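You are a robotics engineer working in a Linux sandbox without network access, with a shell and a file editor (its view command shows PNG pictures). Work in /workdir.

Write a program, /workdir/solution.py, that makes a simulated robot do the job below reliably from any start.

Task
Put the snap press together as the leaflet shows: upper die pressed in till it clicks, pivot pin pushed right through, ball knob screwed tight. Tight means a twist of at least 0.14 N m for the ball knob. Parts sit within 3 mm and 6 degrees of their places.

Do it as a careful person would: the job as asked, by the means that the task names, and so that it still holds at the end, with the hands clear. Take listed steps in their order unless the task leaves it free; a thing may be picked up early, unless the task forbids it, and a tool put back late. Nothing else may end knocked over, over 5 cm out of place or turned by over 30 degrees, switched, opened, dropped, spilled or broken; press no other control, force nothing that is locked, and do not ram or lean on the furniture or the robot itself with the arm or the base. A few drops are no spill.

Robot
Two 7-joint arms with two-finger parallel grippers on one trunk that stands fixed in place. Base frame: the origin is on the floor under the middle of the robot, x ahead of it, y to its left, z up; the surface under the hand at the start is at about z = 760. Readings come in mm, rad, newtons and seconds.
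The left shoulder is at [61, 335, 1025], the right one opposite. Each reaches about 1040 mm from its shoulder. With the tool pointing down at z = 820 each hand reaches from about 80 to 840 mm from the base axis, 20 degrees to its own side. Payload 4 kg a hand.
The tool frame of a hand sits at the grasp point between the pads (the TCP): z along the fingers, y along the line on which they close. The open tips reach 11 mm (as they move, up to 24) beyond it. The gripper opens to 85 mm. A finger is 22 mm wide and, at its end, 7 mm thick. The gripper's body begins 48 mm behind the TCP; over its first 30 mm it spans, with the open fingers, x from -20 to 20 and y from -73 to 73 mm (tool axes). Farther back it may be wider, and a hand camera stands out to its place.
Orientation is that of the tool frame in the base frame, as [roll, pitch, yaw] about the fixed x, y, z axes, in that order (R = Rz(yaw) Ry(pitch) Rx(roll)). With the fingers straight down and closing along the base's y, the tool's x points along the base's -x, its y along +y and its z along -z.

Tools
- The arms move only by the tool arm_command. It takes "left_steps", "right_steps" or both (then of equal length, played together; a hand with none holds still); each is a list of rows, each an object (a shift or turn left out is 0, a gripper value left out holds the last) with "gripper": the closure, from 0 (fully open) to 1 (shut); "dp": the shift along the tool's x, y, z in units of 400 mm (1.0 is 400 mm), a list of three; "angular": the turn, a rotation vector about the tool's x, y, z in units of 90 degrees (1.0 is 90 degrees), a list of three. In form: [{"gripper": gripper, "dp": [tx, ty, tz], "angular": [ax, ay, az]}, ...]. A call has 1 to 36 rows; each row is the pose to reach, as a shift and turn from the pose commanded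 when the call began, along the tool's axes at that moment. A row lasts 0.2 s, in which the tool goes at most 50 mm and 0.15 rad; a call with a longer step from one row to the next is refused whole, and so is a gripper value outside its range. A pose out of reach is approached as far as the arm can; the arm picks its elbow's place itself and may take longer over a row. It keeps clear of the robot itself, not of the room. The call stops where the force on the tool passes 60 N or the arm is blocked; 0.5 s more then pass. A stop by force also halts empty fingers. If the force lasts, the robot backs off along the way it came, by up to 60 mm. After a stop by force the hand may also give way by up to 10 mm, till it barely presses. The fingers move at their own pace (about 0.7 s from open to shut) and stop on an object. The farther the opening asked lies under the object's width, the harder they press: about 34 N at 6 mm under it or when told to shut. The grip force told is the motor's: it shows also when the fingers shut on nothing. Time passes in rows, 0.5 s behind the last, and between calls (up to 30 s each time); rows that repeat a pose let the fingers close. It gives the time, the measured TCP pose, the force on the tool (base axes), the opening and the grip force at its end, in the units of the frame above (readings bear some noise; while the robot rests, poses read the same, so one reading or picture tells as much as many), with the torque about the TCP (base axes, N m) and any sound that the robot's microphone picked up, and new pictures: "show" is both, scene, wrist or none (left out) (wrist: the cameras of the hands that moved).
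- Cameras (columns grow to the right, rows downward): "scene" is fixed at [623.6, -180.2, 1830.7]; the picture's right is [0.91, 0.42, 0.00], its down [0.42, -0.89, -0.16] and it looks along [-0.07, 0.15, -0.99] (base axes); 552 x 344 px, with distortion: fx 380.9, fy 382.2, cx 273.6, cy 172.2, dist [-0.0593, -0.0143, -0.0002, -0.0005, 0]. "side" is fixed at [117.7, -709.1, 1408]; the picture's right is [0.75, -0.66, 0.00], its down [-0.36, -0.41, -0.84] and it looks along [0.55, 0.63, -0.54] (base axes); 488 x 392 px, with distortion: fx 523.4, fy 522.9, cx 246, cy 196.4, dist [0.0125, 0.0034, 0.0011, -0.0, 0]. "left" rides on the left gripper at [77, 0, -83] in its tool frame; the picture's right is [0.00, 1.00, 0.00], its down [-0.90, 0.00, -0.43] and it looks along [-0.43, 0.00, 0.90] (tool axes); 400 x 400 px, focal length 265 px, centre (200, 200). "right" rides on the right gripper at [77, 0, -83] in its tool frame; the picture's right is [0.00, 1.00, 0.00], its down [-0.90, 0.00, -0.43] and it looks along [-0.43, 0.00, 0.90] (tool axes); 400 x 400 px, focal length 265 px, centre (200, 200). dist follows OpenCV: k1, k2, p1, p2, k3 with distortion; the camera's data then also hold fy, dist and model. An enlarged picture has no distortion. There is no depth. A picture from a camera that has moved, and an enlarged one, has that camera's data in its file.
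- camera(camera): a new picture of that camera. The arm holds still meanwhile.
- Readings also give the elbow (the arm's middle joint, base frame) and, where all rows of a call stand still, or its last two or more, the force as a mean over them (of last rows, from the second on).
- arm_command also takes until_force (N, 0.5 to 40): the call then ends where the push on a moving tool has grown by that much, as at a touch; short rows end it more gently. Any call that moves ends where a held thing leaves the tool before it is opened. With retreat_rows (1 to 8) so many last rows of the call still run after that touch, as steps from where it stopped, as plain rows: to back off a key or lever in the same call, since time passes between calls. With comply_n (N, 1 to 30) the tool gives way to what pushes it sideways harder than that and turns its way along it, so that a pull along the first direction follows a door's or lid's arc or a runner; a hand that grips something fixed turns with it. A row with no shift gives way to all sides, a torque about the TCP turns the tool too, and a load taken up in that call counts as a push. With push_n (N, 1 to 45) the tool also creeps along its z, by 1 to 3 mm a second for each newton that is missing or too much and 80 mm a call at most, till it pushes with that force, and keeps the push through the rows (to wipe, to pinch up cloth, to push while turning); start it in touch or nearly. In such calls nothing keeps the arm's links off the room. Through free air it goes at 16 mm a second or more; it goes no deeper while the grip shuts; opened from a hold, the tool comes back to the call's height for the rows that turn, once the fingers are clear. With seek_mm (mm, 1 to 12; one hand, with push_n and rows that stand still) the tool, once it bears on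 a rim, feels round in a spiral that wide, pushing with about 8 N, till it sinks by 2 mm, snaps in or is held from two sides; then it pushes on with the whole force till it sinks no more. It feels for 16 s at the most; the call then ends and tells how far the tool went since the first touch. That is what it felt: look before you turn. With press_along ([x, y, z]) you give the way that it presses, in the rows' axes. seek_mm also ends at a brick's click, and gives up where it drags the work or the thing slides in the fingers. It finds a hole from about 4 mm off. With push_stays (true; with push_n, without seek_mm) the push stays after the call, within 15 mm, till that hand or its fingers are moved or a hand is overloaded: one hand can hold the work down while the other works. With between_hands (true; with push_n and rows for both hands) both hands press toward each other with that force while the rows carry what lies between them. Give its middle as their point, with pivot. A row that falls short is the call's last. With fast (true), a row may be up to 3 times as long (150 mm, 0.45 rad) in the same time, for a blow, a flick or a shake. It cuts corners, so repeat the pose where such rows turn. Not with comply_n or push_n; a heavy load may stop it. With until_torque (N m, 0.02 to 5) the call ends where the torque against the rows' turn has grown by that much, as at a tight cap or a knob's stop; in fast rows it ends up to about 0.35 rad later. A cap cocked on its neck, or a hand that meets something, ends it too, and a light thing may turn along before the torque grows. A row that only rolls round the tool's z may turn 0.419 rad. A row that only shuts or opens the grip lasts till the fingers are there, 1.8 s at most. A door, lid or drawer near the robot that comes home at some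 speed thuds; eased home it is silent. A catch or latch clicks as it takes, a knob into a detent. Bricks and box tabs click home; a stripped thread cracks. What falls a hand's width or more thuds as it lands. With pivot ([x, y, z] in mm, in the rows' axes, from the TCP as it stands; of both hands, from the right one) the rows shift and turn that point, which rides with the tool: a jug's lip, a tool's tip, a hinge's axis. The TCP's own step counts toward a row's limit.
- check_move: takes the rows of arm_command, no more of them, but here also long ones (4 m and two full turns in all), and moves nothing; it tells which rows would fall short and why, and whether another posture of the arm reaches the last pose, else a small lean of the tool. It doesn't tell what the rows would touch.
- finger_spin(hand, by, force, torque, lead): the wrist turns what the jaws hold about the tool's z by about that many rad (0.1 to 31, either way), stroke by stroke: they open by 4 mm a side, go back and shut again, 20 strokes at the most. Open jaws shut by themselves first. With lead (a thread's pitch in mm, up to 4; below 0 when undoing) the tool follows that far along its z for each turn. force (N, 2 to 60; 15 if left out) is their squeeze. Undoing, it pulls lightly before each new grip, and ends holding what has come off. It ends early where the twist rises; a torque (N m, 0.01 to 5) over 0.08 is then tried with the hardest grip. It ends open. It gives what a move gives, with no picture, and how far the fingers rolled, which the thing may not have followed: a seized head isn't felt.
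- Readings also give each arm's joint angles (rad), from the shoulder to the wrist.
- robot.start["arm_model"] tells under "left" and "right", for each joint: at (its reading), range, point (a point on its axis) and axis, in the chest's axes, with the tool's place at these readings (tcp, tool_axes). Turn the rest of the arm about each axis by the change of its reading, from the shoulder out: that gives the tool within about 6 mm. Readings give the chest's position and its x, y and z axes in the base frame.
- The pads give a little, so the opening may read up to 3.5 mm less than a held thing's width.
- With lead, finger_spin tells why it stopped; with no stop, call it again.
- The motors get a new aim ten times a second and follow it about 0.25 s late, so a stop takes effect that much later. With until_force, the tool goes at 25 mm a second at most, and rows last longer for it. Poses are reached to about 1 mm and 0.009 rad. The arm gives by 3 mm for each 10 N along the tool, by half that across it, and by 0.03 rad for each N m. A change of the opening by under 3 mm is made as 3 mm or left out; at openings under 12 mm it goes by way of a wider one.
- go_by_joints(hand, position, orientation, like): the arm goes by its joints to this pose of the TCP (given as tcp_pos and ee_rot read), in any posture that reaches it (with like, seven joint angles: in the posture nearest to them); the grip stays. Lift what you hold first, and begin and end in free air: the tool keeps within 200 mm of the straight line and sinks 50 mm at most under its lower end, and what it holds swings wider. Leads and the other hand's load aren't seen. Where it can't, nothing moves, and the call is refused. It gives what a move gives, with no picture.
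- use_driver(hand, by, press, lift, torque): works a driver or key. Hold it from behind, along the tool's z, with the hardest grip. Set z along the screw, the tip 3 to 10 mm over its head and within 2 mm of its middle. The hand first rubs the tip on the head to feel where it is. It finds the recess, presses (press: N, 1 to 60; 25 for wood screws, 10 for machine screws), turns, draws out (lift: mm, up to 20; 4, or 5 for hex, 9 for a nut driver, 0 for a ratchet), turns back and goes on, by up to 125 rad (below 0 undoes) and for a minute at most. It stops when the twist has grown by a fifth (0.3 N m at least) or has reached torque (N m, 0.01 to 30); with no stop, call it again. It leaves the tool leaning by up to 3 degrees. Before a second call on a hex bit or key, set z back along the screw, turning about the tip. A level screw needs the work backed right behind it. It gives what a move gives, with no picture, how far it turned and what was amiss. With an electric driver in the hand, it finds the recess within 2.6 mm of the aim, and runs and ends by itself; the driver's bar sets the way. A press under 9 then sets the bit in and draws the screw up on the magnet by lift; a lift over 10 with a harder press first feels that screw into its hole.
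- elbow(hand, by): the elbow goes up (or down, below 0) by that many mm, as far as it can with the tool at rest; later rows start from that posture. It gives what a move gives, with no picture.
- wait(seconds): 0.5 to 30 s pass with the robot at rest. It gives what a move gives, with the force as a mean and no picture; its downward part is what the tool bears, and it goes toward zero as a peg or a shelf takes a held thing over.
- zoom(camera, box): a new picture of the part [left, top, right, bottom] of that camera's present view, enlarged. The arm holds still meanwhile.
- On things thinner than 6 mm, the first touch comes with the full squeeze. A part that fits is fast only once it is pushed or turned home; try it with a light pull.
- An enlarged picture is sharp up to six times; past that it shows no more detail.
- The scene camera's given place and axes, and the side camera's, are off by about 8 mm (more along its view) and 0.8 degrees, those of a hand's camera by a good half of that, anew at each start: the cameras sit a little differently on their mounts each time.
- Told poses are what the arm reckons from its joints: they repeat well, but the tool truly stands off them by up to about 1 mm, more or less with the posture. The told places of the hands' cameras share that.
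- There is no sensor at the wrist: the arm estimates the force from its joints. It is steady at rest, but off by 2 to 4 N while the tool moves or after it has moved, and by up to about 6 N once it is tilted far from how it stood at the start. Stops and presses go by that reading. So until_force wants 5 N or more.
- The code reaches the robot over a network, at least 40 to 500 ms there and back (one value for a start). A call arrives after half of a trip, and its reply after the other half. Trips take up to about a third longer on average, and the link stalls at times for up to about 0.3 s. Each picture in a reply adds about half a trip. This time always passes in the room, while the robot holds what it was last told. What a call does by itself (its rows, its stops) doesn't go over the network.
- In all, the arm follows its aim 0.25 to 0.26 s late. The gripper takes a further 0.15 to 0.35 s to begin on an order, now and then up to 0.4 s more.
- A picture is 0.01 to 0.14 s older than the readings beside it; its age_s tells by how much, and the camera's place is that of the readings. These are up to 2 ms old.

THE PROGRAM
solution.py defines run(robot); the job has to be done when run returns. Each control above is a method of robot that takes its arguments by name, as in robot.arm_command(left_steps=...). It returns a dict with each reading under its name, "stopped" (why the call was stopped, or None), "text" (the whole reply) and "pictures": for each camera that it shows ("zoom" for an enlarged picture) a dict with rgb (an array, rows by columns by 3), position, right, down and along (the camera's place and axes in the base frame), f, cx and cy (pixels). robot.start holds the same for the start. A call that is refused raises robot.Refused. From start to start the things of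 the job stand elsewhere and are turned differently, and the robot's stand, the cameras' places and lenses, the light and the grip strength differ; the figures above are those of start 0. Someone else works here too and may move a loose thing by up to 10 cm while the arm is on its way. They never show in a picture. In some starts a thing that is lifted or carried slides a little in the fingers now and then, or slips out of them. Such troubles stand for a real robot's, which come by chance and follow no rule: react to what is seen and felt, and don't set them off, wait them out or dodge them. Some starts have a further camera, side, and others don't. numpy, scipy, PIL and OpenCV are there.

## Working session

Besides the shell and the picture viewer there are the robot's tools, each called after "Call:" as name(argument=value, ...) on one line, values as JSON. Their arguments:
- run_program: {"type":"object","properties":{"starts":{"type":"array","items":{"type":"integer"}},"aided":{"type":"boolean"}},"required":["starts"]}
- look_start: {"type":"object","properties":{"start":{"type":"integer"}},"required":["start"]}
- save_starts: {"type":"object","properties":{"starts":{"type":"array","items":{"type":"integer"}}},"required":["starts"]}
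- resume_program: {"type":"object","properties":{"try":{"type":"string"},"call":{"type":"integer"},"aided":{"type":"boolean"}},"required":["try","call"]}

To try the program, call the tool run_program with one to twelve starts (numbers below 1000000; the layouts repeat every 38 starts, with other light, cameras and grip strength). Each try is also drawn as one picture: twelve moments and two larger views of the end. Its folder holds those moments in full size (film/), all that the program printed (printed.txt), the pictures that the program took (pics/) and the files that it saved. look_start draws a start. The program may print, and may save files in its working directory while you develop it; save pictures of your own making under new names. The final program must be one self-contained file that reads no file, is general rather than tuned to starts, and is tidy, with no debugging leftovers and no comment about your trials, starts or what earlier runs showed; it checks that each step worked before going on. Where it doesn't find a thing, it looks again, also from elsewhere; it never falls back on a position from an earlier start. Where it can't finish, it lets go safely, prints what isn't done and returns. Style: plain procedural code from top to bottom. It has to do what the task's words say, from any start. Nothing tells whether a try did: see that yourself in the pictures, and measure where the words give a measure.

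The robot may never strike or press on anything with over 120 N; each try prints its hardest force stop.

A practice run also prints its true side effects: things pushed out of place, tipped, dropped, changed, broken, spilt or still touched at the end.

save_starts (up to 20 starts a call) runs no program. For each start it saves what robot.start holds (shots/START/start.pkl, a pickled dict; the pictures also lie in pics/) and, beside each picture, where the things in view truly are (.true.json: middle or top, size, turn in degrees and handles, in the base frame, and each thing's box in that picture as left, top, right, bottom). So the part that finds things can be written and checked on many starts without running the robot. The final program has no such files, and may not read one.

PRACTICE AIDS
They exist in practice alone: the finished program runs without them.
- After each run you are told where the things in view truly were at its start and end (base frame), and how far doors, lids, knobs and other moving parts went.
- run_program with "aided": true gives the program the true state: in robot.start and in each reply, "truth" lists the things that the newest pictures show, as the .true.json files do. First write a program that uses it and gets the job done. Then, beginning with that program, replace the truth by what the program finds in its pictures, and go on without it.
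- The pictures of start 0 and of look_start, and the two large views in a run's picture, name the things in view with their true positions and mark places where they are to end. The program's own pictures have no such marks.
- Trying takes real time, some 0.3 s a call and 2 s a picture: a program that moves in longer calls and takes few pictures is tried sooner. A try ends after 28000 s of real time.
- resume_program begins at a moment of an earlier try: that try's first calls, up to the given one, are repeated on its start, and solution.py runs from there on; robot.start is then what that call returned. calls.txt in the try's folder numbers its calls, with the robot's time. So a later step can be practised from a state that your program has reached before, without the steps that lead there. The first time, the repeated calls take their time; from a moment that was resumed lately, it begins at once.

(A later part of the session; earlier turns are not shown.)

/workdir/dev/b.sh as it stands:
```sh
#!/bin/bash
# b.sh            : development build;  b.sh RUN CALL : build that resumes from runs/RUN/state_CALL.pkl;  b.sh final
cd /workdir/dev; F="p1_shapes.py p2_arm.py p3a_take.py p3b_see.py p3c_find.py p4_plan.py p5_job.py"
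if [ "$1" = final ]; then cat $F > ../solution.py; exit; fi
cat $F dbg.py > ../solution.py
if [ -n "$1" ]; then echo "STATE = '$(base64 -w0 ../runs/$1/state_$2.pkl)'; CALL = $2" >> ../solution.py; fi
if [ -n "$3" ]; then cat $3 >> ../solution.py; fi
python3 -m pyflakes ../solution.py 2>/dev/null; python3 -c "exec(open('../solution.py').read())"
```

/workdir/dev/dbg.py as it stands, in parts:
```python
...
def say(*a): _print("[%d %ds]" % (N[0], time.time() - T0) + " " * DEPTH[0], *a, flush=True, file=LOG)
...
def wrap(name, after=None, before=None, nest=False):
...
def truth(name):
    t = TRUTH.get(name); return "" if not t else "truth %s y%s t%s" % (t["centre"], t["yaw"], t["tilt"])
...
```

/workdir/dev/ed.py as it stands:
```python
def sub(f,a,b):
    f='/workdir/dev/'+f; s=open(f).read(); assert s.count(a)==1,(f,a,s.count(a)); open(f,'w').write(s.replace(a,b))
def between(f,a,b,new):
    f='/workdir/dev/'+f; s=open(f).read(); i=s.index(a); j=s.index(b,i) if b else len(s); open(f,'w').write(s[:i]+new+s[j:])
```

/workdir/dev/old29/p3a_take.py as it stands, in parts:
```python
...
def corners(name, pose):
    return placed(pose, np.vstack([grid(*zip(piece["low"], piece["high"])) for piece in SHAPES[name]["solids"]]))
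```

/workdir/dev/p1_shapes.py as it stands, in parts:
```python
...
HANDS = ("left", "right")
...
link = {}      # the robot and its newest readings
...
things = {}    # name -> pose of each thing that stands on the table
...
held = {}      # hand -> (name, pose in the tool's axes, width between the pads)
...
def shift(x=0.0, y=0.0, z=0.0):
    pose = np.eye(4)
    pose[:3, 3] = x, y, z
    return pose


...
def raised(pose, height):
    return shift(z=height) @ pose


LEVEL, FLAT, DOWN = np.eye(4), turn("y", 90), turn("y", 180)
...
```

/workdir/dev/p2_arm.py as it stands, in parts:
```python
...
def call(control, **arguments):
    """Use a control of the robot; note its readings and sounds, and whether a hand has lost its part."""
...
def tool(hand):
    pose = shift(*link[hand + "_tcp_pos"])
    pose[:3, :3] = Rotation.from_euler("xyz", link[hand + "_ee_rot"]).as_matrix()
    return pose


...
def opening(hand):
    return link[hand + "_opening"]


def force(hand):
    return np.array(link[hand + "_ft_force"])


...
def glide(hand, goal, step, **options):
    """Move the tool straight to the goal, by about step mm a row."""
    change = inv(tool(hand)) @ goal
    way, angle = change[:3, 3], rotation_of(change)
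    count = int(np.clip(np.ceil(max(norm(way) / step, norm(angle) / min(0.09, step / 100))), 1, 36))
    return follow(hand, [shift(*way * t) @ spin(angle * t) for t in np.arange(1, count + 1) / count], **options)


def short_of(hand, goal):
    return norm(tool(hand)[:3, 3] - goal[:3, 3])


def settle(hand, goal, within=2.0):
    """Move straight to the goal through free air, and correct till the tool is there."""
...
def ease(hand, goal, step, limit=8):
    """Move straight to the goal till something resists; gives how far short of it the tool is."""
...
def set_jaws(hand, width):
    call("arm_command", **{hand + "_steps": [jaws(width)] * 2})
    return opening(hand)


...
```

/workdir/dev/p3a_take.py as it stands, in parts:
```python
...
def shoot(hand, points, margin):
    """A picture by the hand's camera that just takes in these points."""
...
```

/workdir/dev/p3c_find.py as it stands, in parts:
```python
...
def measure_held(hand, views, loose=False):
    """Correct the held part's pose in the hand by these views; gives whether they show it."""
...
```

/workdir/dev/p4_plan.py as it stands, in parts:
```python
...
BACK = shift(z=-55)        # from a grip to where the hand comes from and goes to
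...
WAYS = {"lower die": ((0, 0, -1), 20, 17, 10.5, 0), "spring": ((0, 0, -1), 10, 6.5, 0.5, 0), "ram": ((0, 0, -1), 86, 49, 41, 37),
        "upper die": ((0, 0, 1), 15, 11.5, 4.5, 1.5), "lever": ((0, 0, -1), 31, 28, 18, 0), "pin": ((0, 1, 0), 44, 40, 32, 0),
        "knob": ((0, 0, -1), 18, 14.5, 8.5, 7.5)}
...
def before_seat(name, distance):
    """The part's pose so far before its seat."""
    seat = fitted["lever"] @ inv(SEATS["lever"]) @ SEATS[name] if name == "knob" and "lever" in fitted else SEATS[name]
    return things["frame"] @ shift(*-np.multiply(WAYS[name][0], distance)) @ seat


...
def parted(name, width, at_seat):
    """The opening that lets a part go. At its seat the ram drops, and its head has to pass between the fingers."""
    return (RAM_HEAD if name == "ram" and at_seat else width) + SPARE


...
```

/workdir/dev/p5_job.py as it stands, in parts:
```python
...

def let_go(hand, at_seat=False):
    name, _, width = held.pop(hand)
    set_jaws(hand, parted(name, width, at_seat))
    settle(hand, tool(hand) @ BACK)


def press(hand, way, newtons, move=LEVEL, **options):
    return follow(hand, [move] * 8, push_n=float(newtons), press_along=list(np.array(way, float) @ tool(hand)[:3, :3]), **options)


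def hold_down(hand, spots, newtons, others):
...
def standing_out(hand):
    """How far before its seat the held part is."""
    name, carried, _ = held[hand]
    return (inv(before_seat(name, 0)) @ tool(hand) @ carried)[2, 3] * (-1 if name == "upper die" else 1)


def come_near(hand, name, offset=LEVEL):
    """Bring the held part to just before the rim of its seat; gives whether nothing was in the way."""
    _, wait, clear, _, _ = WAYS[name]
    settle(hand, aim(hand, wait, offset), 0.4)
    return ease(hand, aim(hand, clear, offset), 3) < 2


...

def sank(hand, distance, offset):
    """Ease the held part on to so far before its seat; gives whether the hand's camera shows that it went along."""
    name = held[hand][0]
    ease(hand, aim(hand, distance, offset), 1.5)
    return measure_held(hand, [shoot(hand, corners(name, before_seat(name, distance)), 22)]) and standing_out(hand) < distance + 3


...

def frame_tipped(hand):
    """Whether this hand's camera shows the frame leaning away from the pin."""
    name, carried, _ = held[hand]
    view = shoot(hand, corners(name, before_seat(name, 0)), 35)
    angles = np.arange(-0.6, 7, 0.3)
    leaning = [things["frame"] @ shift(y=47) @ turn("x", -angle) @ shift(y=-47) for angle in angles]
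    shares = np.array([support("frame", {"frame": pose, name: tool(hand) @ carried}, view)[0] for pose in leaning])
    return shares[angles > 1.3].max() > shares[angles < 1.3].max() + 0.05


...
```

View /tmp/b.png

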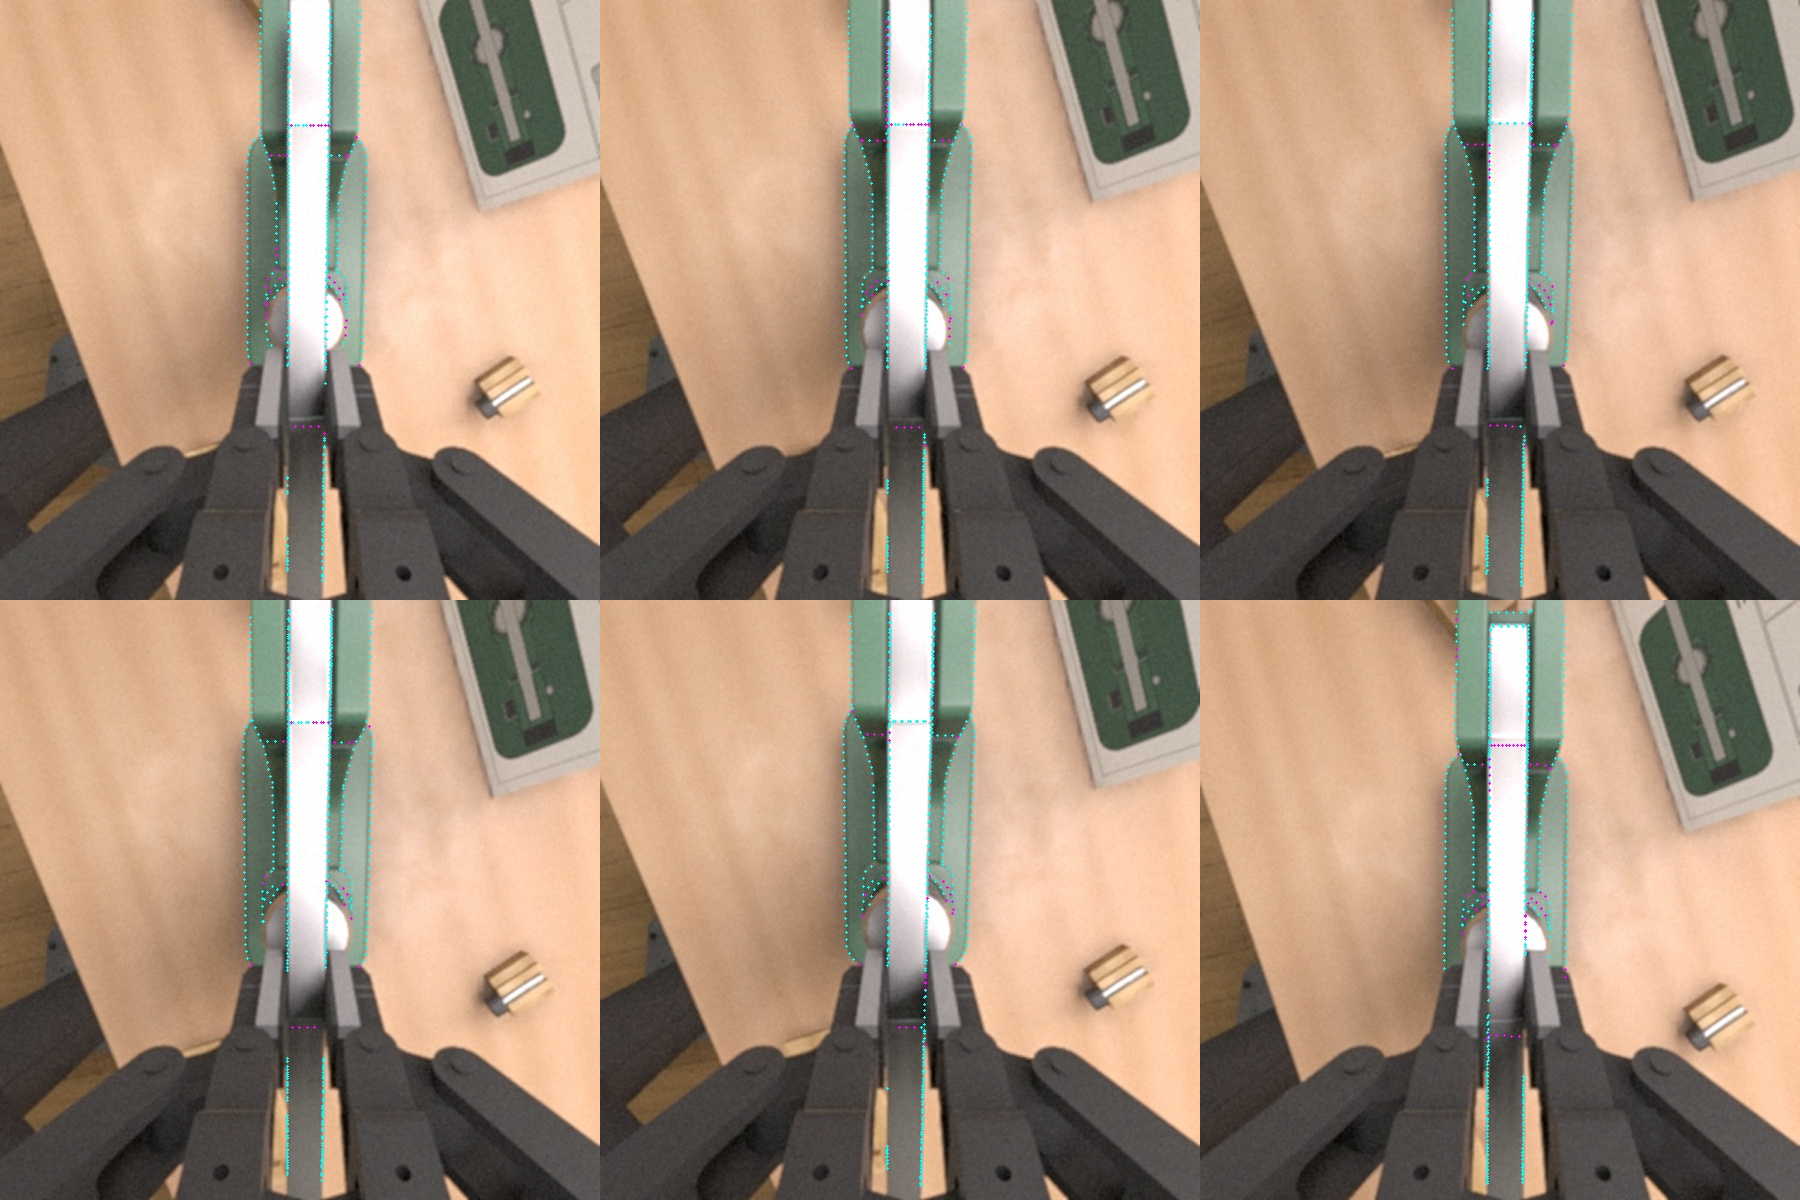

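View /tmp/a.png

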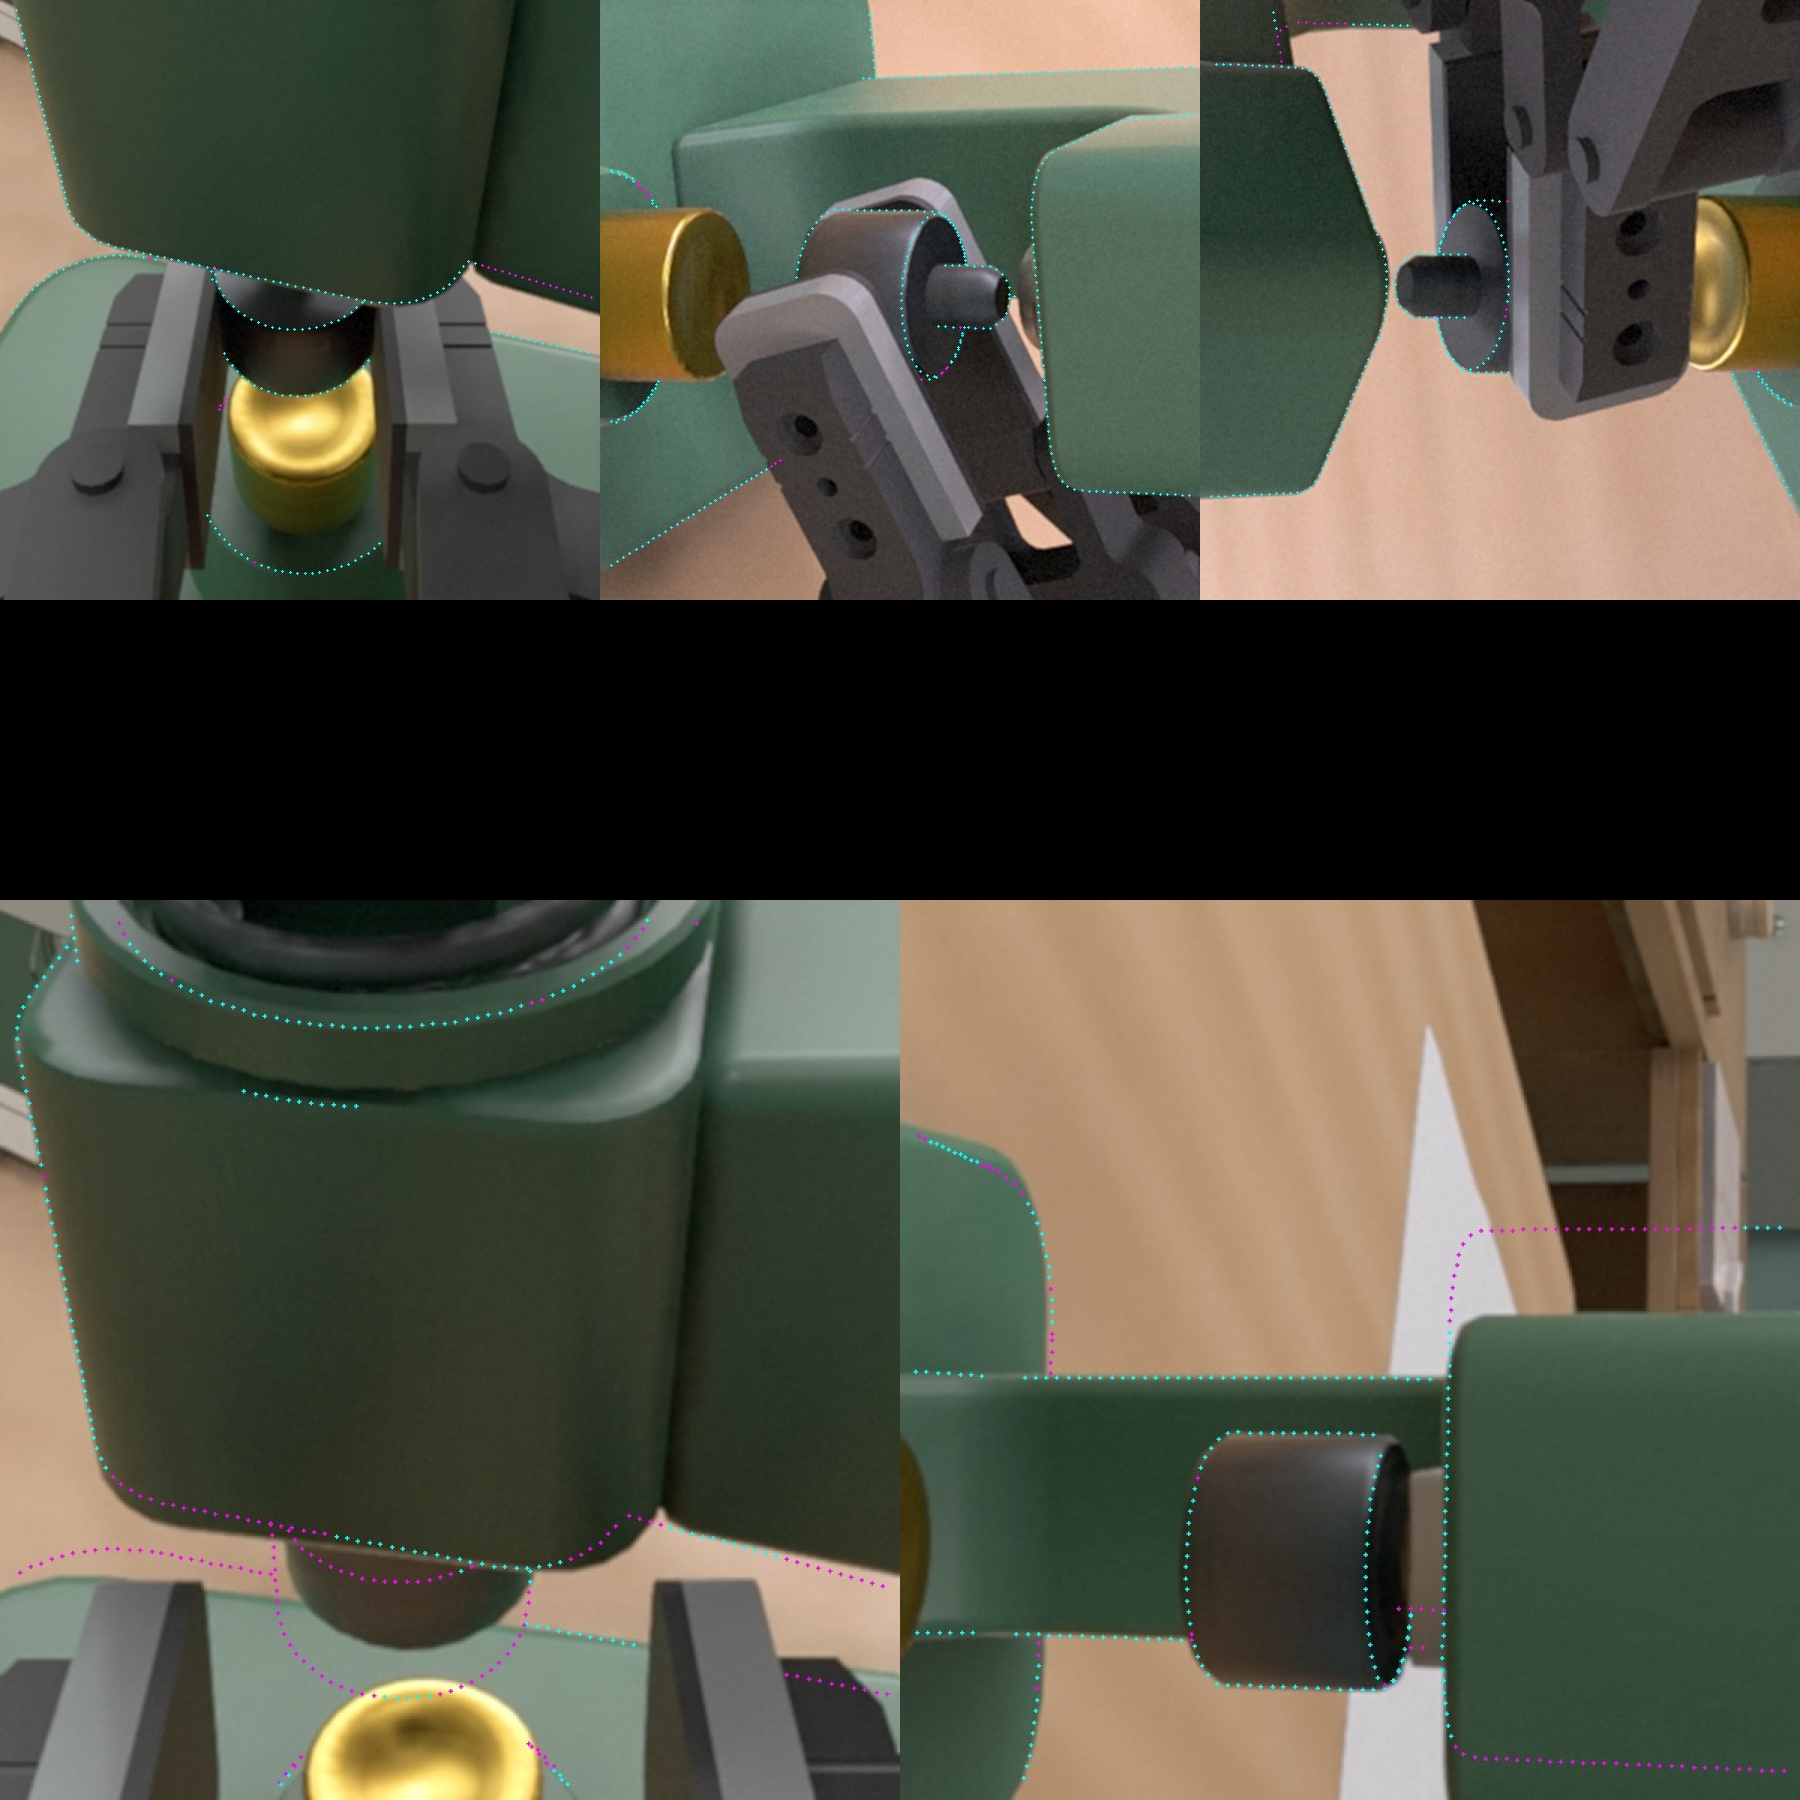

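```bash
cd /workdir/dev; cat > x18.py <<'E'

def rep(tag):
    call("camera", camera="scene")
    say(tag, *["%s %s F%s o%.1f" % (h[0], tool(h)[:3, 3], force(h), opening(h)) for h in HANDS], truth("frame"))
def put_in(name):
    rep("start")
    goal = raised(tool("left"), 45)
    for k in range(5):
        glide("left", goal, 10); rep("lift")
        if short_of("left", goal) < 2: break
    set_jaws("right", 30.5); rep("open")
    settle("right", tool("right") @ BACK); rep("back")
    raise SystemExit
E
./b.sh 051_start103 350 x18.py
```

```text
(no output)
```

Call:
resume_program(try="051_start103", call=456, aided=true)

```text
start 103: the program ran to its end; ended at 770 s after 11 calls; force stops 0; side effects: none; picture: runs/052_start103/film.png
truly, at the start (base frame, mm): snap press frame middle [723.0, -259.0, 872.0], turned -88.0 degrees; lower die middle [736.0, -52.0, 786.0], turned -124.0 degrees; return spring middle [581.0, -168.0, 776.0], turned 89.0 degrees; square ram middle [761.0, -15.0, 812.0], turned -124.0 degrees; press lever middle [424.0, -263.0, 768.0], turned -107.0 degrees; pivot pin middle [584.0, -268.0, 778.0], turned -124.0 degrees; upper die middle [601.0, 130.0, 772.0], turned -85.0 degrees; ball knob middle [710.0, -90.0, 804.0], turned -124.0 degrees; lever rest middle [471.0, -320.0, 768.0], turned -111.0 degrees; pin cradle middle [590.0, -273.0, 769.0], turned -124.0 degrees; die rack middle [736.0, -52.0, 779.0], turned -124.0 degrees
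truly, at the end (base frame, mm): snap press frame middle [718.0, -259.0, 872.0], turned -84.0 degrees; lower die middle [715.0, -229.0, 801.0], turned -127.0 degrees; return spring middle [715.0, -231.0, 928.0], turned 108.0 degrees; square ram middle [715.0, -230.0, 910.0], turned -85.0 degrees; press lever middle [424.0, -263.0, 768.0], turned -107.0 degrees; pivot pin middle [584.0, -268.0, 778.0], turned -124.0 degrees; upper die middle [715.0, -230.0, 860.0], turned -125.0 degrees; ball knob middle [710.0, -89.0, 804.0], turned -124.0 degrees; pin cradle middle [590.0, -273.0, 769.0], turned -124.0 degrees; lever rest middle [471.0, -320.0, 768.0], turned -111.0 degrees; die rack middle [736.0, -52.0, 779.0], turned -124.0 degrees; snap press leaflet middle [960.0, -50.0, 893.0], turned -108.0 degrees
```

```bash
cd /workdir/runs; cut -c1-220 052_start103/log.txt
```

```text
[352 581s] start l [ 708.4 -208.   967.9] F[ 1.1  0.3 40. ] o0.0 r [ 706.3 -233.6  856.1] F[-1.6 -6.7 -2.3] o21.7 truth [723.0, -259.0, 872.0] y-88.0 t0
[354 586s] lift l [ 710.1 -210.7  975.5] F[ 2.7 -0.2  0.4] o0.0 r [ 706.8 -233.   857.7] F[-3.5 -4.7 -7.6] o21.7 truth [723.0, -259.0, 872.0] y-88.0 t0
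[356 590s] lift l [ 708.6 -207.7 1013.4] F[ 4.  -0.5  0.5] o0.0 r [ 706.8 -233.   857.7] F[-4.7 -3.7 -9.2] o21.7 truth [723.0, -259.0, 872.0] y-88.0 t0
[358 595s] open l [ 708.3 -207.8 1013.5] F[ 4.3 -0.5  0.6] o0.0 r [ 706.9 -230.8  857.8] F[-5.5 -2.  -0.8] o29.4 truth [723.0, -259.0, 872.0] y-88.0 t0
[361 601s] back l [ 708.3 -207.8 1013.5] F[ 3.2  0.  -0.3] o0.0 r [ 655.  -246.6  873.4] F[-4.2 -4.4  1.6] o30.4 truth [718.0, -259.0, 872.0] y-84.0 t0
```

```bash
cd /workdir/dev; grep -n -A22 "^def measure_held\|^def measure(" p3*.py | cut -d- -f3- | cut -c1-170; grep -n "^HELD\|^FORKED\|^SEATED\|^STANDING\|^LOOSE\|^GRIPPED" p3*.py
```

```text
p3c_find.py:198:def measure(name, expected, axes, spread, views):
    """The pose of a part near the press, found together with the frame's, or None if it isn't about there."""
    poses = {**scene(), name: expected}
    free = {"frame": (things["frame"], FIRM, things["frame"])}
    if name == "knob" and "lever" in fitted:
        seat = things["frame"] @ SEATS["lever"]
        free["lever"] = seat, PINNED, seat
    for base, (origin, play, _) in free.items():
        poses[base] = snap(base, poses, views, origin, 1.3 * play)
    for view in views:
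        share, length = support("frame", poses, view)
        if share < 0.65 and length > 80:
            align(view, poses, poses["frame"], ASKEW * (0.5, 0.5, 0.4, 0.3, 0.3, 0.4))
    poses = fit(views, poses, free, (1.5, 1))
    share, length = borne_out("frame", poses, views)
    if share < 0.42 and length > 200:
        raise Setback("the frame isn't where it was")
    best, most = None, 0.525
    for wider in (np.ones(6), np.repeat((0.4, 2.5), 3), np.full(6, 2.5)):
        if most < 0.9:
            poses[name] = best[name] if best and wider[0] < 1 else expected
            for part in (1, 0.6, 0.3):
                poses[name] = snap(name, poses, views, axes, spread * wider * part)

p3c_find.py:231:def measure_held(hand, views, loose=False):
    """Correct the held part's pose in the hand by these views; gives whether they show it."""
    name, carried, width = held[hand]
    spread = PERCHED if loose else CLAMPED if name == "ram" else GRIPPED
    pose = measure(name, tool(hand) @ carried, tool(hand) @ shift(z=tip(width) - 7), spread, views)
    if pose is not None:
        held[hand] = name, inv(tool(hand)) @ pose, width
    return pose is not None


def as_told(view, pose):
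    """A pose found with this view, as the arm that took the view reckons it."""
    return view["told"] @ eyes[view["camera"]] @ inv(eye_of(view)) @ pose


def last_look(hand, name):
    """The part's pose as this hand reckons it, seen just before the hand goes for it."""
    view = shoot(hand, corners(name, scene()[name]), 20)
    pose = refined(name, scene()[name], [view], scene([name]), FIRM * (1, 1, 1.5, 1, 1, 2))
    if support(name, {**scene(), name: pose}, view)[0] < 0.4:
        raise Setback(f"the {name} is no longer where it was")
    return as_told(view, pose)
p3b_see.py:307:STANDING = np.array([6, 6, 0.5, 0.1, 0.1, 6])
p3c_find.py:7:GRIPPED = np.array([3, 0.8, 3, 2, 7, 2])
p3c_find.py:10:SEATED = np.array([1.5, 1.5, 2.5, 1.5, 1.5, 1.5])
p3c_find.py:11:FORKED = np.array([1.5, 1.2, 0.6, 0.5, 0.5, 1.2])
```

```bash
cd /workdir/dev; mkdir -p old51; cp p*.py old51/; python3 - <<'E'
import sys; sys.path.insert(0,'.')
from ed import *
between('p5_job.py','def sank(','def frame_tipped','''def heel_caught(hand):
    """Whether the hand's camera shows the lever's heel left behind on a cheek. This one view is too rough to aim by."""
    grasp, frame, expected = held[hand], things["frame"], standing_out(hand)
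    if not measure_held(hand, [shoot(hand, corners("lever", before_seat("lever", expected)), 22)]) or standing_out(hand) > expected + 8:
        return True
    held[hand], things["frame"] = grasp, frame
    return False


def seat_lever(hand, name):
    """Lower the lever into the fork, clear of the back stop, then slide it back against the stop."""
    _, _, clear, inside, _ = WAYS[name]
    ahead = shift(x=-5.5)
    if not come_near(hand, name, ahead):
        return False
    settle(hand, aim(hand, clear, ahead), 0.25)
    if ease(hand, aim(hand, inside, ahead), 1.5) > 2.5 or heel_caught(hand) or ease(hand, aim(hand, -0.7, ahead), 1.5) > 4:
        return False
    settle(hand, aim(hand, 0.4, ahead), 0.4)
    behind = aim(hand, 0.4, shift(x=2))
    for _ in range(3):
        glide(hand, behind, 0.7, until_force=6)
        if short_of(hand, behind) < 3:
            break
    return True


''')
between('p5_job.py','def let_go(','def press(','''def let_go(hand, at_seat=False):
    """Open the jaws, centre them on the part and draw back; from under the press's guide, somewhat lower."""
    name, _, width = held.pop(hand)
    grasp = raised(tool(hand), -4 if at_seat and name == "upper die" else 0)
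    set_jaws(hand, parted(name, width, at_seat))
    settle(hand, grasp, 1)
    settle(hand, grasp @ BACK)


''')
sub('p4_plan.py','31, 28, 18, 0)','31, 28, 11, 0)')
E
cat >> dbg.py <<'E'
wrap("heel_caught", lambda r, m, hand: say("heel_caught", r, "%.1f -> %.1f" % (m, standing_out(hand))), lambda hand: standing_out(hand))
E
cat > x19.py <<'E'

_cn, _aim, ASIDE = come_near, aim, [3.0, -3.0, 1.8]
def aim(hand, distance, offset=LEVEL):
    return _aim(hand, distance, offset @ shift(y=link.get("aside", 0)))
_sl = seat_lever
def seat_lever(hand, name):
    link["aside"] = ASIDE.pop(0) if ASIDE else 0; say("ASIDE", link["aside"])
    try: return _sl(hand, name)
    finally: link["aside"] = 0
_steps = steps_left
steps_left = lambda done: [s for s in _steps(done) if s in ("lever", "pin")]
E
./b.sh 051_start61 431 x19.py; grep -n "def park" -A12 p3a_take.py
```

```text
74:def park(hand):
75-    """Take the hand out of the other's way and out of the scene camera's view."""
76-    eye = told_pose(link["pictures"]["scene"])[:3, 3]
77-    spots = np.array([shift(x, SIDE[hand] * y, z) @ turn("z", angle) @ DOWN
78-                      for x, y, z in ((340, 480, 1100), (220, 600, 1050), (330, 650, 1020)) for angle in range(0, 360, 60)])
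79-    angles = best_postures(hand, spots[:, None], scene(), robot_balls(hand))[0]
80-    centres, radii = body_balls(hand, angles, tool_balls(hand))
81-    shade = [np.mean(ball_shade(eye, WORK_AREA, np.c_[balls, radii]).min(1) < 10) for balls in centres]
82-    if norm(spots[:, :3, 3] - tool(hand)[:3, 3], axis=1).min() > 20:
83-        go_to_best(hand, spots, 30 * np.array(shade))
84-    arms[hand].setdefault("parked", posture(hand))
85-
86-
```

Call:
resume_program(try="051_start61", call=431, aided=true)

```text
start 61: the program ran to its end; ended at 1401 s after 344 calls; force stops 0; side effects: none; picture: runs/053_start61/film.png
truly, at the start (base frame, mm): snap press frame middle [607.0, -13.0, 872.0], turned 53.0 degrees; lower die middle [720.0, 228.0, 786.0], turned -88.0 degrees; return spring middle [506.0, 165.0, 776.0], turned -174.0 degrees; square ram middle [718.0, 273.0, 812.0], turned -88.0 degrees; press lever middle [356.0, -159.0, 777.0], turned -108.0 degrees; pivot pin middle [676.0, -211.0, 778.0], turned -91.0 degrees; upper die middle [614.0, 159.0, 772.0], turned -126.0 degrees; ball knob middle [721.0, 183.0, 804.0], turned -88.0 degrees; lever rest middle [423.0, -172.0, 768.0], turned -108.0 degrees; pin cradle middle [684.0, -212.0, 769.0], turned -91.0 degrees
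truly, at the end (base frame, mm): snap press frame middle [607.0, -13.0, 872.0], turned 53.0 degrees; lower die middle [589.0, -37.0, 801.0], turned -75.0 degrees; return spring middle [589.0, -38.0, 928.0], turned 164.0 degrees; square ram middle [589.0, -37.0, 910.0], turned -126.0 degrees; press lever middle [588.0, -39.0, 974.0], turned 54.0 degrees; pivot pin middle [643.0, 29.0, 968.0], turned 50.0 degrees; upper die middle [589.0, -37.0, 860.0], turned -117.0 degrees; ball knob middle [721.0, 183.0, 804.0], turned -88.0 degrees; interfacing sheet middle [612.0, -663.0, 760.0], its own corners [[758.0, -889.0, 760.0], [855.0, -562.0, 760.0], [472.0, -445.0, 760.0], [375.0, -772.0, 761.0]], 100% lying open
lever: the lever didn't go in
The press is put together.
```

```bash
cd /workdir/runs; cut -c1-190 053_start61/log.txt | grep -v "^\S* \S*  ease . went [0-9.]* short [01]\."
```

```text
[432 665s] ===== lever
[436 680s]  v01_r_lever [ 355.7 -158.6  776.3] z[-0.09  0.02  1.  ] sup 0.89 truth [356.0, -159.0, 777.0] y-108.0 t0
[436 680s]  examine lever [ 356. -158.  776.] True
[436 681s]  plan right -95 slope 69 cost 0.6 36
[444 692s]  last_look right lever [ 0.24 -0.1   0.26]
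[448 696s]  grip right lever 20.4 -> 12.0 [-0.2  0.  -0.7]
[488 762s]  v02_m_lever moved [-0.67  0.05 -0.76] [-0.6  0.  -0. ] sup [0.95 0.89 0.92] [0.82 0.78 0.83] frame moved [0.2 0.5] 
[488 762s]  ASIDE 3.0
[501 777s]  ease r went 11.9 short 4.28 F [-0.02 -2.14  1.3 ]
[501 777s]  seat_lever False d[-4.73  2.69 16.27] tilt[-0.6  0.5] yaw -0.0
[520 809s]  v03_m_lever moved [-1.12  0.28 -0.75] [-2.2  7.9 -0.9] sup [0.98 0.94 0.97] [0.77 0.79 0.82] frame moved [-0.1 -0.2] 
[520 809s]  ASIDE -3.0
[529 821s]  v04_m_lever moved [-0.23 -0.19 -0.79] [-0.   7.9 -0. ] sup [0.92] [0.91] frame moved [ 0.3 -0. ] 
[529 821s]  heel_caught True 13.6 -> 27.1
[529 821s]  seat_lever False d[-6.43 -3.31 27.13] tilt[-8.3  0.1] yaw -0.4
[547 854s]  v05_m_lever moved [-0.23  0.03 -0.33] [-0.3  0.5 -0. ] sup [0.97 0.89 0.95] [0.8  0.81 0.78] frame moved [-0.4 -0.1] 
[547 854s]  ASIDE 1.8
[560 874s]  ease r went 14.5 short 2.52 F [-0.58 -1.06 -1.  ]
[560 874s]  seat_lever False d[-5.16  1.41 13.73] tilt[-0.1  0.1] yaw -0.3
[562 878s] PRINT lever: the lever didn't go in
[562 878s] ===== recover
[589 914s]  v06_survey fra[607 -13 873] lea[909 100 893] kno[720 183 804] pin[ 678 -215  767] rac[719 228 773] res[ 423 -170  768] lower die:NONE spring:NONE ram:NONE upper die:NONE
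[606 950s]  v07_m_upperdie moved [-0.51  0.52  0.13] [ 0.5  0.1 -0.1] sup [0.98 0.99] [0.85 0.88] frame moved [-0.5  0.2] 
[606 950s]  check upper die -0.29 d[-0.43  0.2  -0.29] tilt[ 0.6 -0.1] yaw 0.1 truth [589.0, -37.0, 860.0] y-117.0 t180
[606 950s] ===== lever
[651 1023s]  v08_m_lever moved [-0.21 -0.12 -1.82] [3.1 7.  0.1] sup [0.88 0.86 0.99] [0.82 0.78 0.89] frame moved [ 0.8 -0.4] 
[651 1023s]  ASIDE 0
[664 1039s]  v09_m_lever moved [ 1.06 -0.09  0.47] [-0.1 -0.3 -0. ] sup [0.94] [0.88] frame moved [ 0.3 -0.2] 
[664 1039s]  heel_caught False 9.7 -> 9.7
[671 1053s]  seat_lever True d[ 0.3  -0.92 -0.12] tilt[0.1 0. ] yaw -0.1
[679 1064s]  v10_m_lever moved [ 0.36 -0.18 -0.03] [-0.1 -0.5  0. ] sup [0.94 0.92] [0.79 0.8 ] frame moved [0.3 0.1] 
[679 1064s]  check lever 0.09 d[-0.01 -0.27  0.09] tilt[-0.5  0.1] yaw -0.0 truth [589.0, -39.0, 974.0] y53.0 t0
[679 1064s] ===== pin
[687 1076s]  v11_r_pin [ 676.2 -210.7  777.7] z[-1.    0.03  0.01] sup 0.77 truth [676.0, -211.0, 778.0] y-91.0 t90
[694 1089s]  v12_r_pin [ 676.1 -210.6  777.4] z[-1.    0.03  0.01] sup 0.79 truth [676.0, -211.0, 778.0] y-91.0 t90
[694 1089s]  examine pin [ 678. -215.  767.] True
[694 1090s]  plan right head slope 60 cost 2.0 11
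[700 1100s]  last_look right pin [-0.64  0.32 -0.29]
[711 1109s]  grip right pin 26.8 -> 17.6 [ 0.  -1.5 -0.8]
[739 1158s]  v13_m_pin moved [-1.63  0.37  0.06] [-0.3 -0.2 -0.5] sup [0.92 0.88 0.95] [0.83 0.94 0.86] frame moved [0.5 0. ] lever d[-0.01 -0.27  0.09] tilt[-0.5  0.1] yaw -0.0 [0.5  0.98 0
[771 1194s]  v14_m_pin moved [-0.36 -0.85  0.42] [0.3 0.8 0.1] sup [1. 1.] [0.69 0.85] frame moved [-0.8  0.1] lever d[-0.01 -0.27  0.09] tilt[-0.5  0.1] yaw -0.0 [0.95 0.79]
[771 1194s]  check pin 0.46 d[ 0.59 -0.82  0.46] tilt[ 0.8 -0.3] yaw 0.1 truth [643.0, 29.0, 968.0] y50.0 t91
[775 1198s] PRINT The press is put together.
```

```bash
cd /workdir/runs; sed -n '/===== lower die/,/===== spring/p' 051_start58/log.txt | cut -c1-200; sed -n '/===== spring/,/===== ram/p' 051_start59/log.txt | cut -c1-200
```

```text
[65 231s] ===== lower die
[73 249s]  v03_r_lowerdie [753.7 154.9 786.1] z[-0. -0.  1.] sup 0.92 
[73 250s]  v04_r_knob [741.1 111.4 804.4] z[-0.  0.  1.] sup 0.97 
[73 251s]  v05_r_ram [766.  197.9 812.3] z[-0.  0.  1.] sup 0.94 
[73 252s]  examine lower die [754. 154. 775.] True
[73 256s]  plan left body slope 27 cost 2.6 6
[81 269s]  last_look left lower die [ 0.16 -1.6  -0.24]
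[93 282s]  grip left lower die 32.4 -> 23.7 [0.6 1.5 6.2]
[112 326s]  v06_m_lowerdie moved [-1.11 -0.16 -0.69] [-0.5  0.1 -1.2] sup [1.   0.94 0.87] [0.89 0.98 0.93] frame moved [-0.2 -0.1] 
[118 334s]  ease l went -0.1 short 2.71 F [ 4.13  5.84 -1.11]
[128 360s]  v07_m_lowerdie moved [-0.35 -0.07  0.01] [-0.   0.4 -0.3] sup [0.98 0.95 0.99] [0.89 0.84 0.96] frame moved [ 0.3 -0.9] 
[134 367s]  ease l went 0.5 short 2.88 F [-1.    4.02  0.38]
[146 398s]  v08_m_lowerdie moved [ 0.23 -0.5   1.03] [-0.3 -0.2 -0.6] sup [0.53 0.92 0.95] [0.73 0.77 0.81] frame moved [ 0.1 -1. ] 
[152 408s]  ease l went 0.5 short 4.77 F [0.51 4.63 5.86]
[158 417s]  ease l went -5.6 short 7.47 F [ 1.55  1.46 -1.61]
[158 417s] PRINT lower die: the lower die didn't go in
[158 417s] ===== recover
[159 421s]  ease l went 50.6 short 4.37 F [ 0.87 -2.38  4.72]
[182 453s]  v09_survey fra[698 -70 873] lea[957  51 893] kno[741 111 804] lev[ 692 -313  777] ram[766 198 812] spr[545 131 776] pin[ 572 -151  778] upp[593 226 772] cra[ 580 -151  770] rac[753 155 773
[191 472s] ===== lower die
[224 540s]  v10_m_lowerdie moved [ 0.59 -0.04 -1.19] [ 0.6 -2.9  1.4] sup [1.   0.95 0.96] [0.83 0.97 0.96] frame moved [ 0.5 -0.2] 
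[252 580s]  v11_m_lowerdie moved [-0.41 -0.   -0.26] [-0.4  0.7  0. ] sup [1. 1.] [0.97 0.98] frame moved [-0.6 -0.5] 
[252 580s]  check lower die -0.04 d[ 0.14  0.41 -0.04] tilt[0.7 0.2] yaw 0.0 
[252 580s] ===== spring
[138 351s] ===== spring
[144 359s]  v08_r_spring [531.3 370.3 776. ] z[-0.  0.  1.] sup 0.95 
[144 359s]  examine spring [533. 367. 776.] True
[144 360s]  plan left top slope 89 cost 0.3 10
[147 365s] PRINT spring: the spring is no longer where it was
[147 365s] ===== recover
[156 376s]  v09_survey fra[592  31 872] lea[905 151 892] kno[696 243 804] lev[ 408 -173  776] ram[717 328 812] spr[531 370 776] pin[ 587 -171  778] upp[622 224 772] cra[ 593 -176  770] rac[706 287 773
[173 401s]  v10_m_lowerdie moved [-0.12 -0.81  0.77] [-0.2 -0.   0. ] sup [0.99 1.  ] [0.98 0.99] frame moved [-0.2 -0.5] 
[173 401s]  check lower die -0.10 d[ 0.53 -0.19 -0.1 ] tilt[-0.7  0.3] yaw 0.3 
[173 401s] ===== spring
[177 407s]  v11_r_spring None 
[180 412s]  v12_r_spring None 
[183 419s]  v13_r_spring None 
[183 419s]  examine spring [531. 370. 776.] False
[191 427s]  v14_survey fra[592  32 872] lea[905 151 892] kno[696 243 804] lev[ 408 -173  776] ram[717 328 812] pin[ 587 -171  778] upp[622 224 772] cra[ 593 -176  770] rac[706 287 773] res[ 421 -138  
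[191 427s]  novelties [array([495., 284.])]
[198 439s]  v15_r_spring [493.8 286.7 776. ] z[-0. -0.  1.] sup 0.98 
[198 439s]  examine spring [495. 285. 776.] True
[198 440s]  plan left top slope 89 cost 0.2 12
[201 446s]  last_look left spring [-0.71 -0.29  0.12]
[205 451s]  grip left spring 39.9 -> 30.4 [3.1 1.5 1.6]
[233 511s]  v16_m_spring moved [-0.02  0.01  0.4 ] [ 0.8 -0.4  0.1] sup [0.97 0.89 0.6 ] [0.92 0.82 0.82] frame moved [0.6 0.5] 
[247 529s]  v17_m_spring moved [ 0.31 -0.34 -1.42] [-0.1  0.4  0.1] sup [0.92 0.89] [0.95 0.94] frame moved [-0.2 -0.1] 
[247 529s]  check spring -1.57 d[ 0.47 -0.34 -1.57] tilt[0.3 0.1] yaw -0.3 
[247 529s] ===== ram
```

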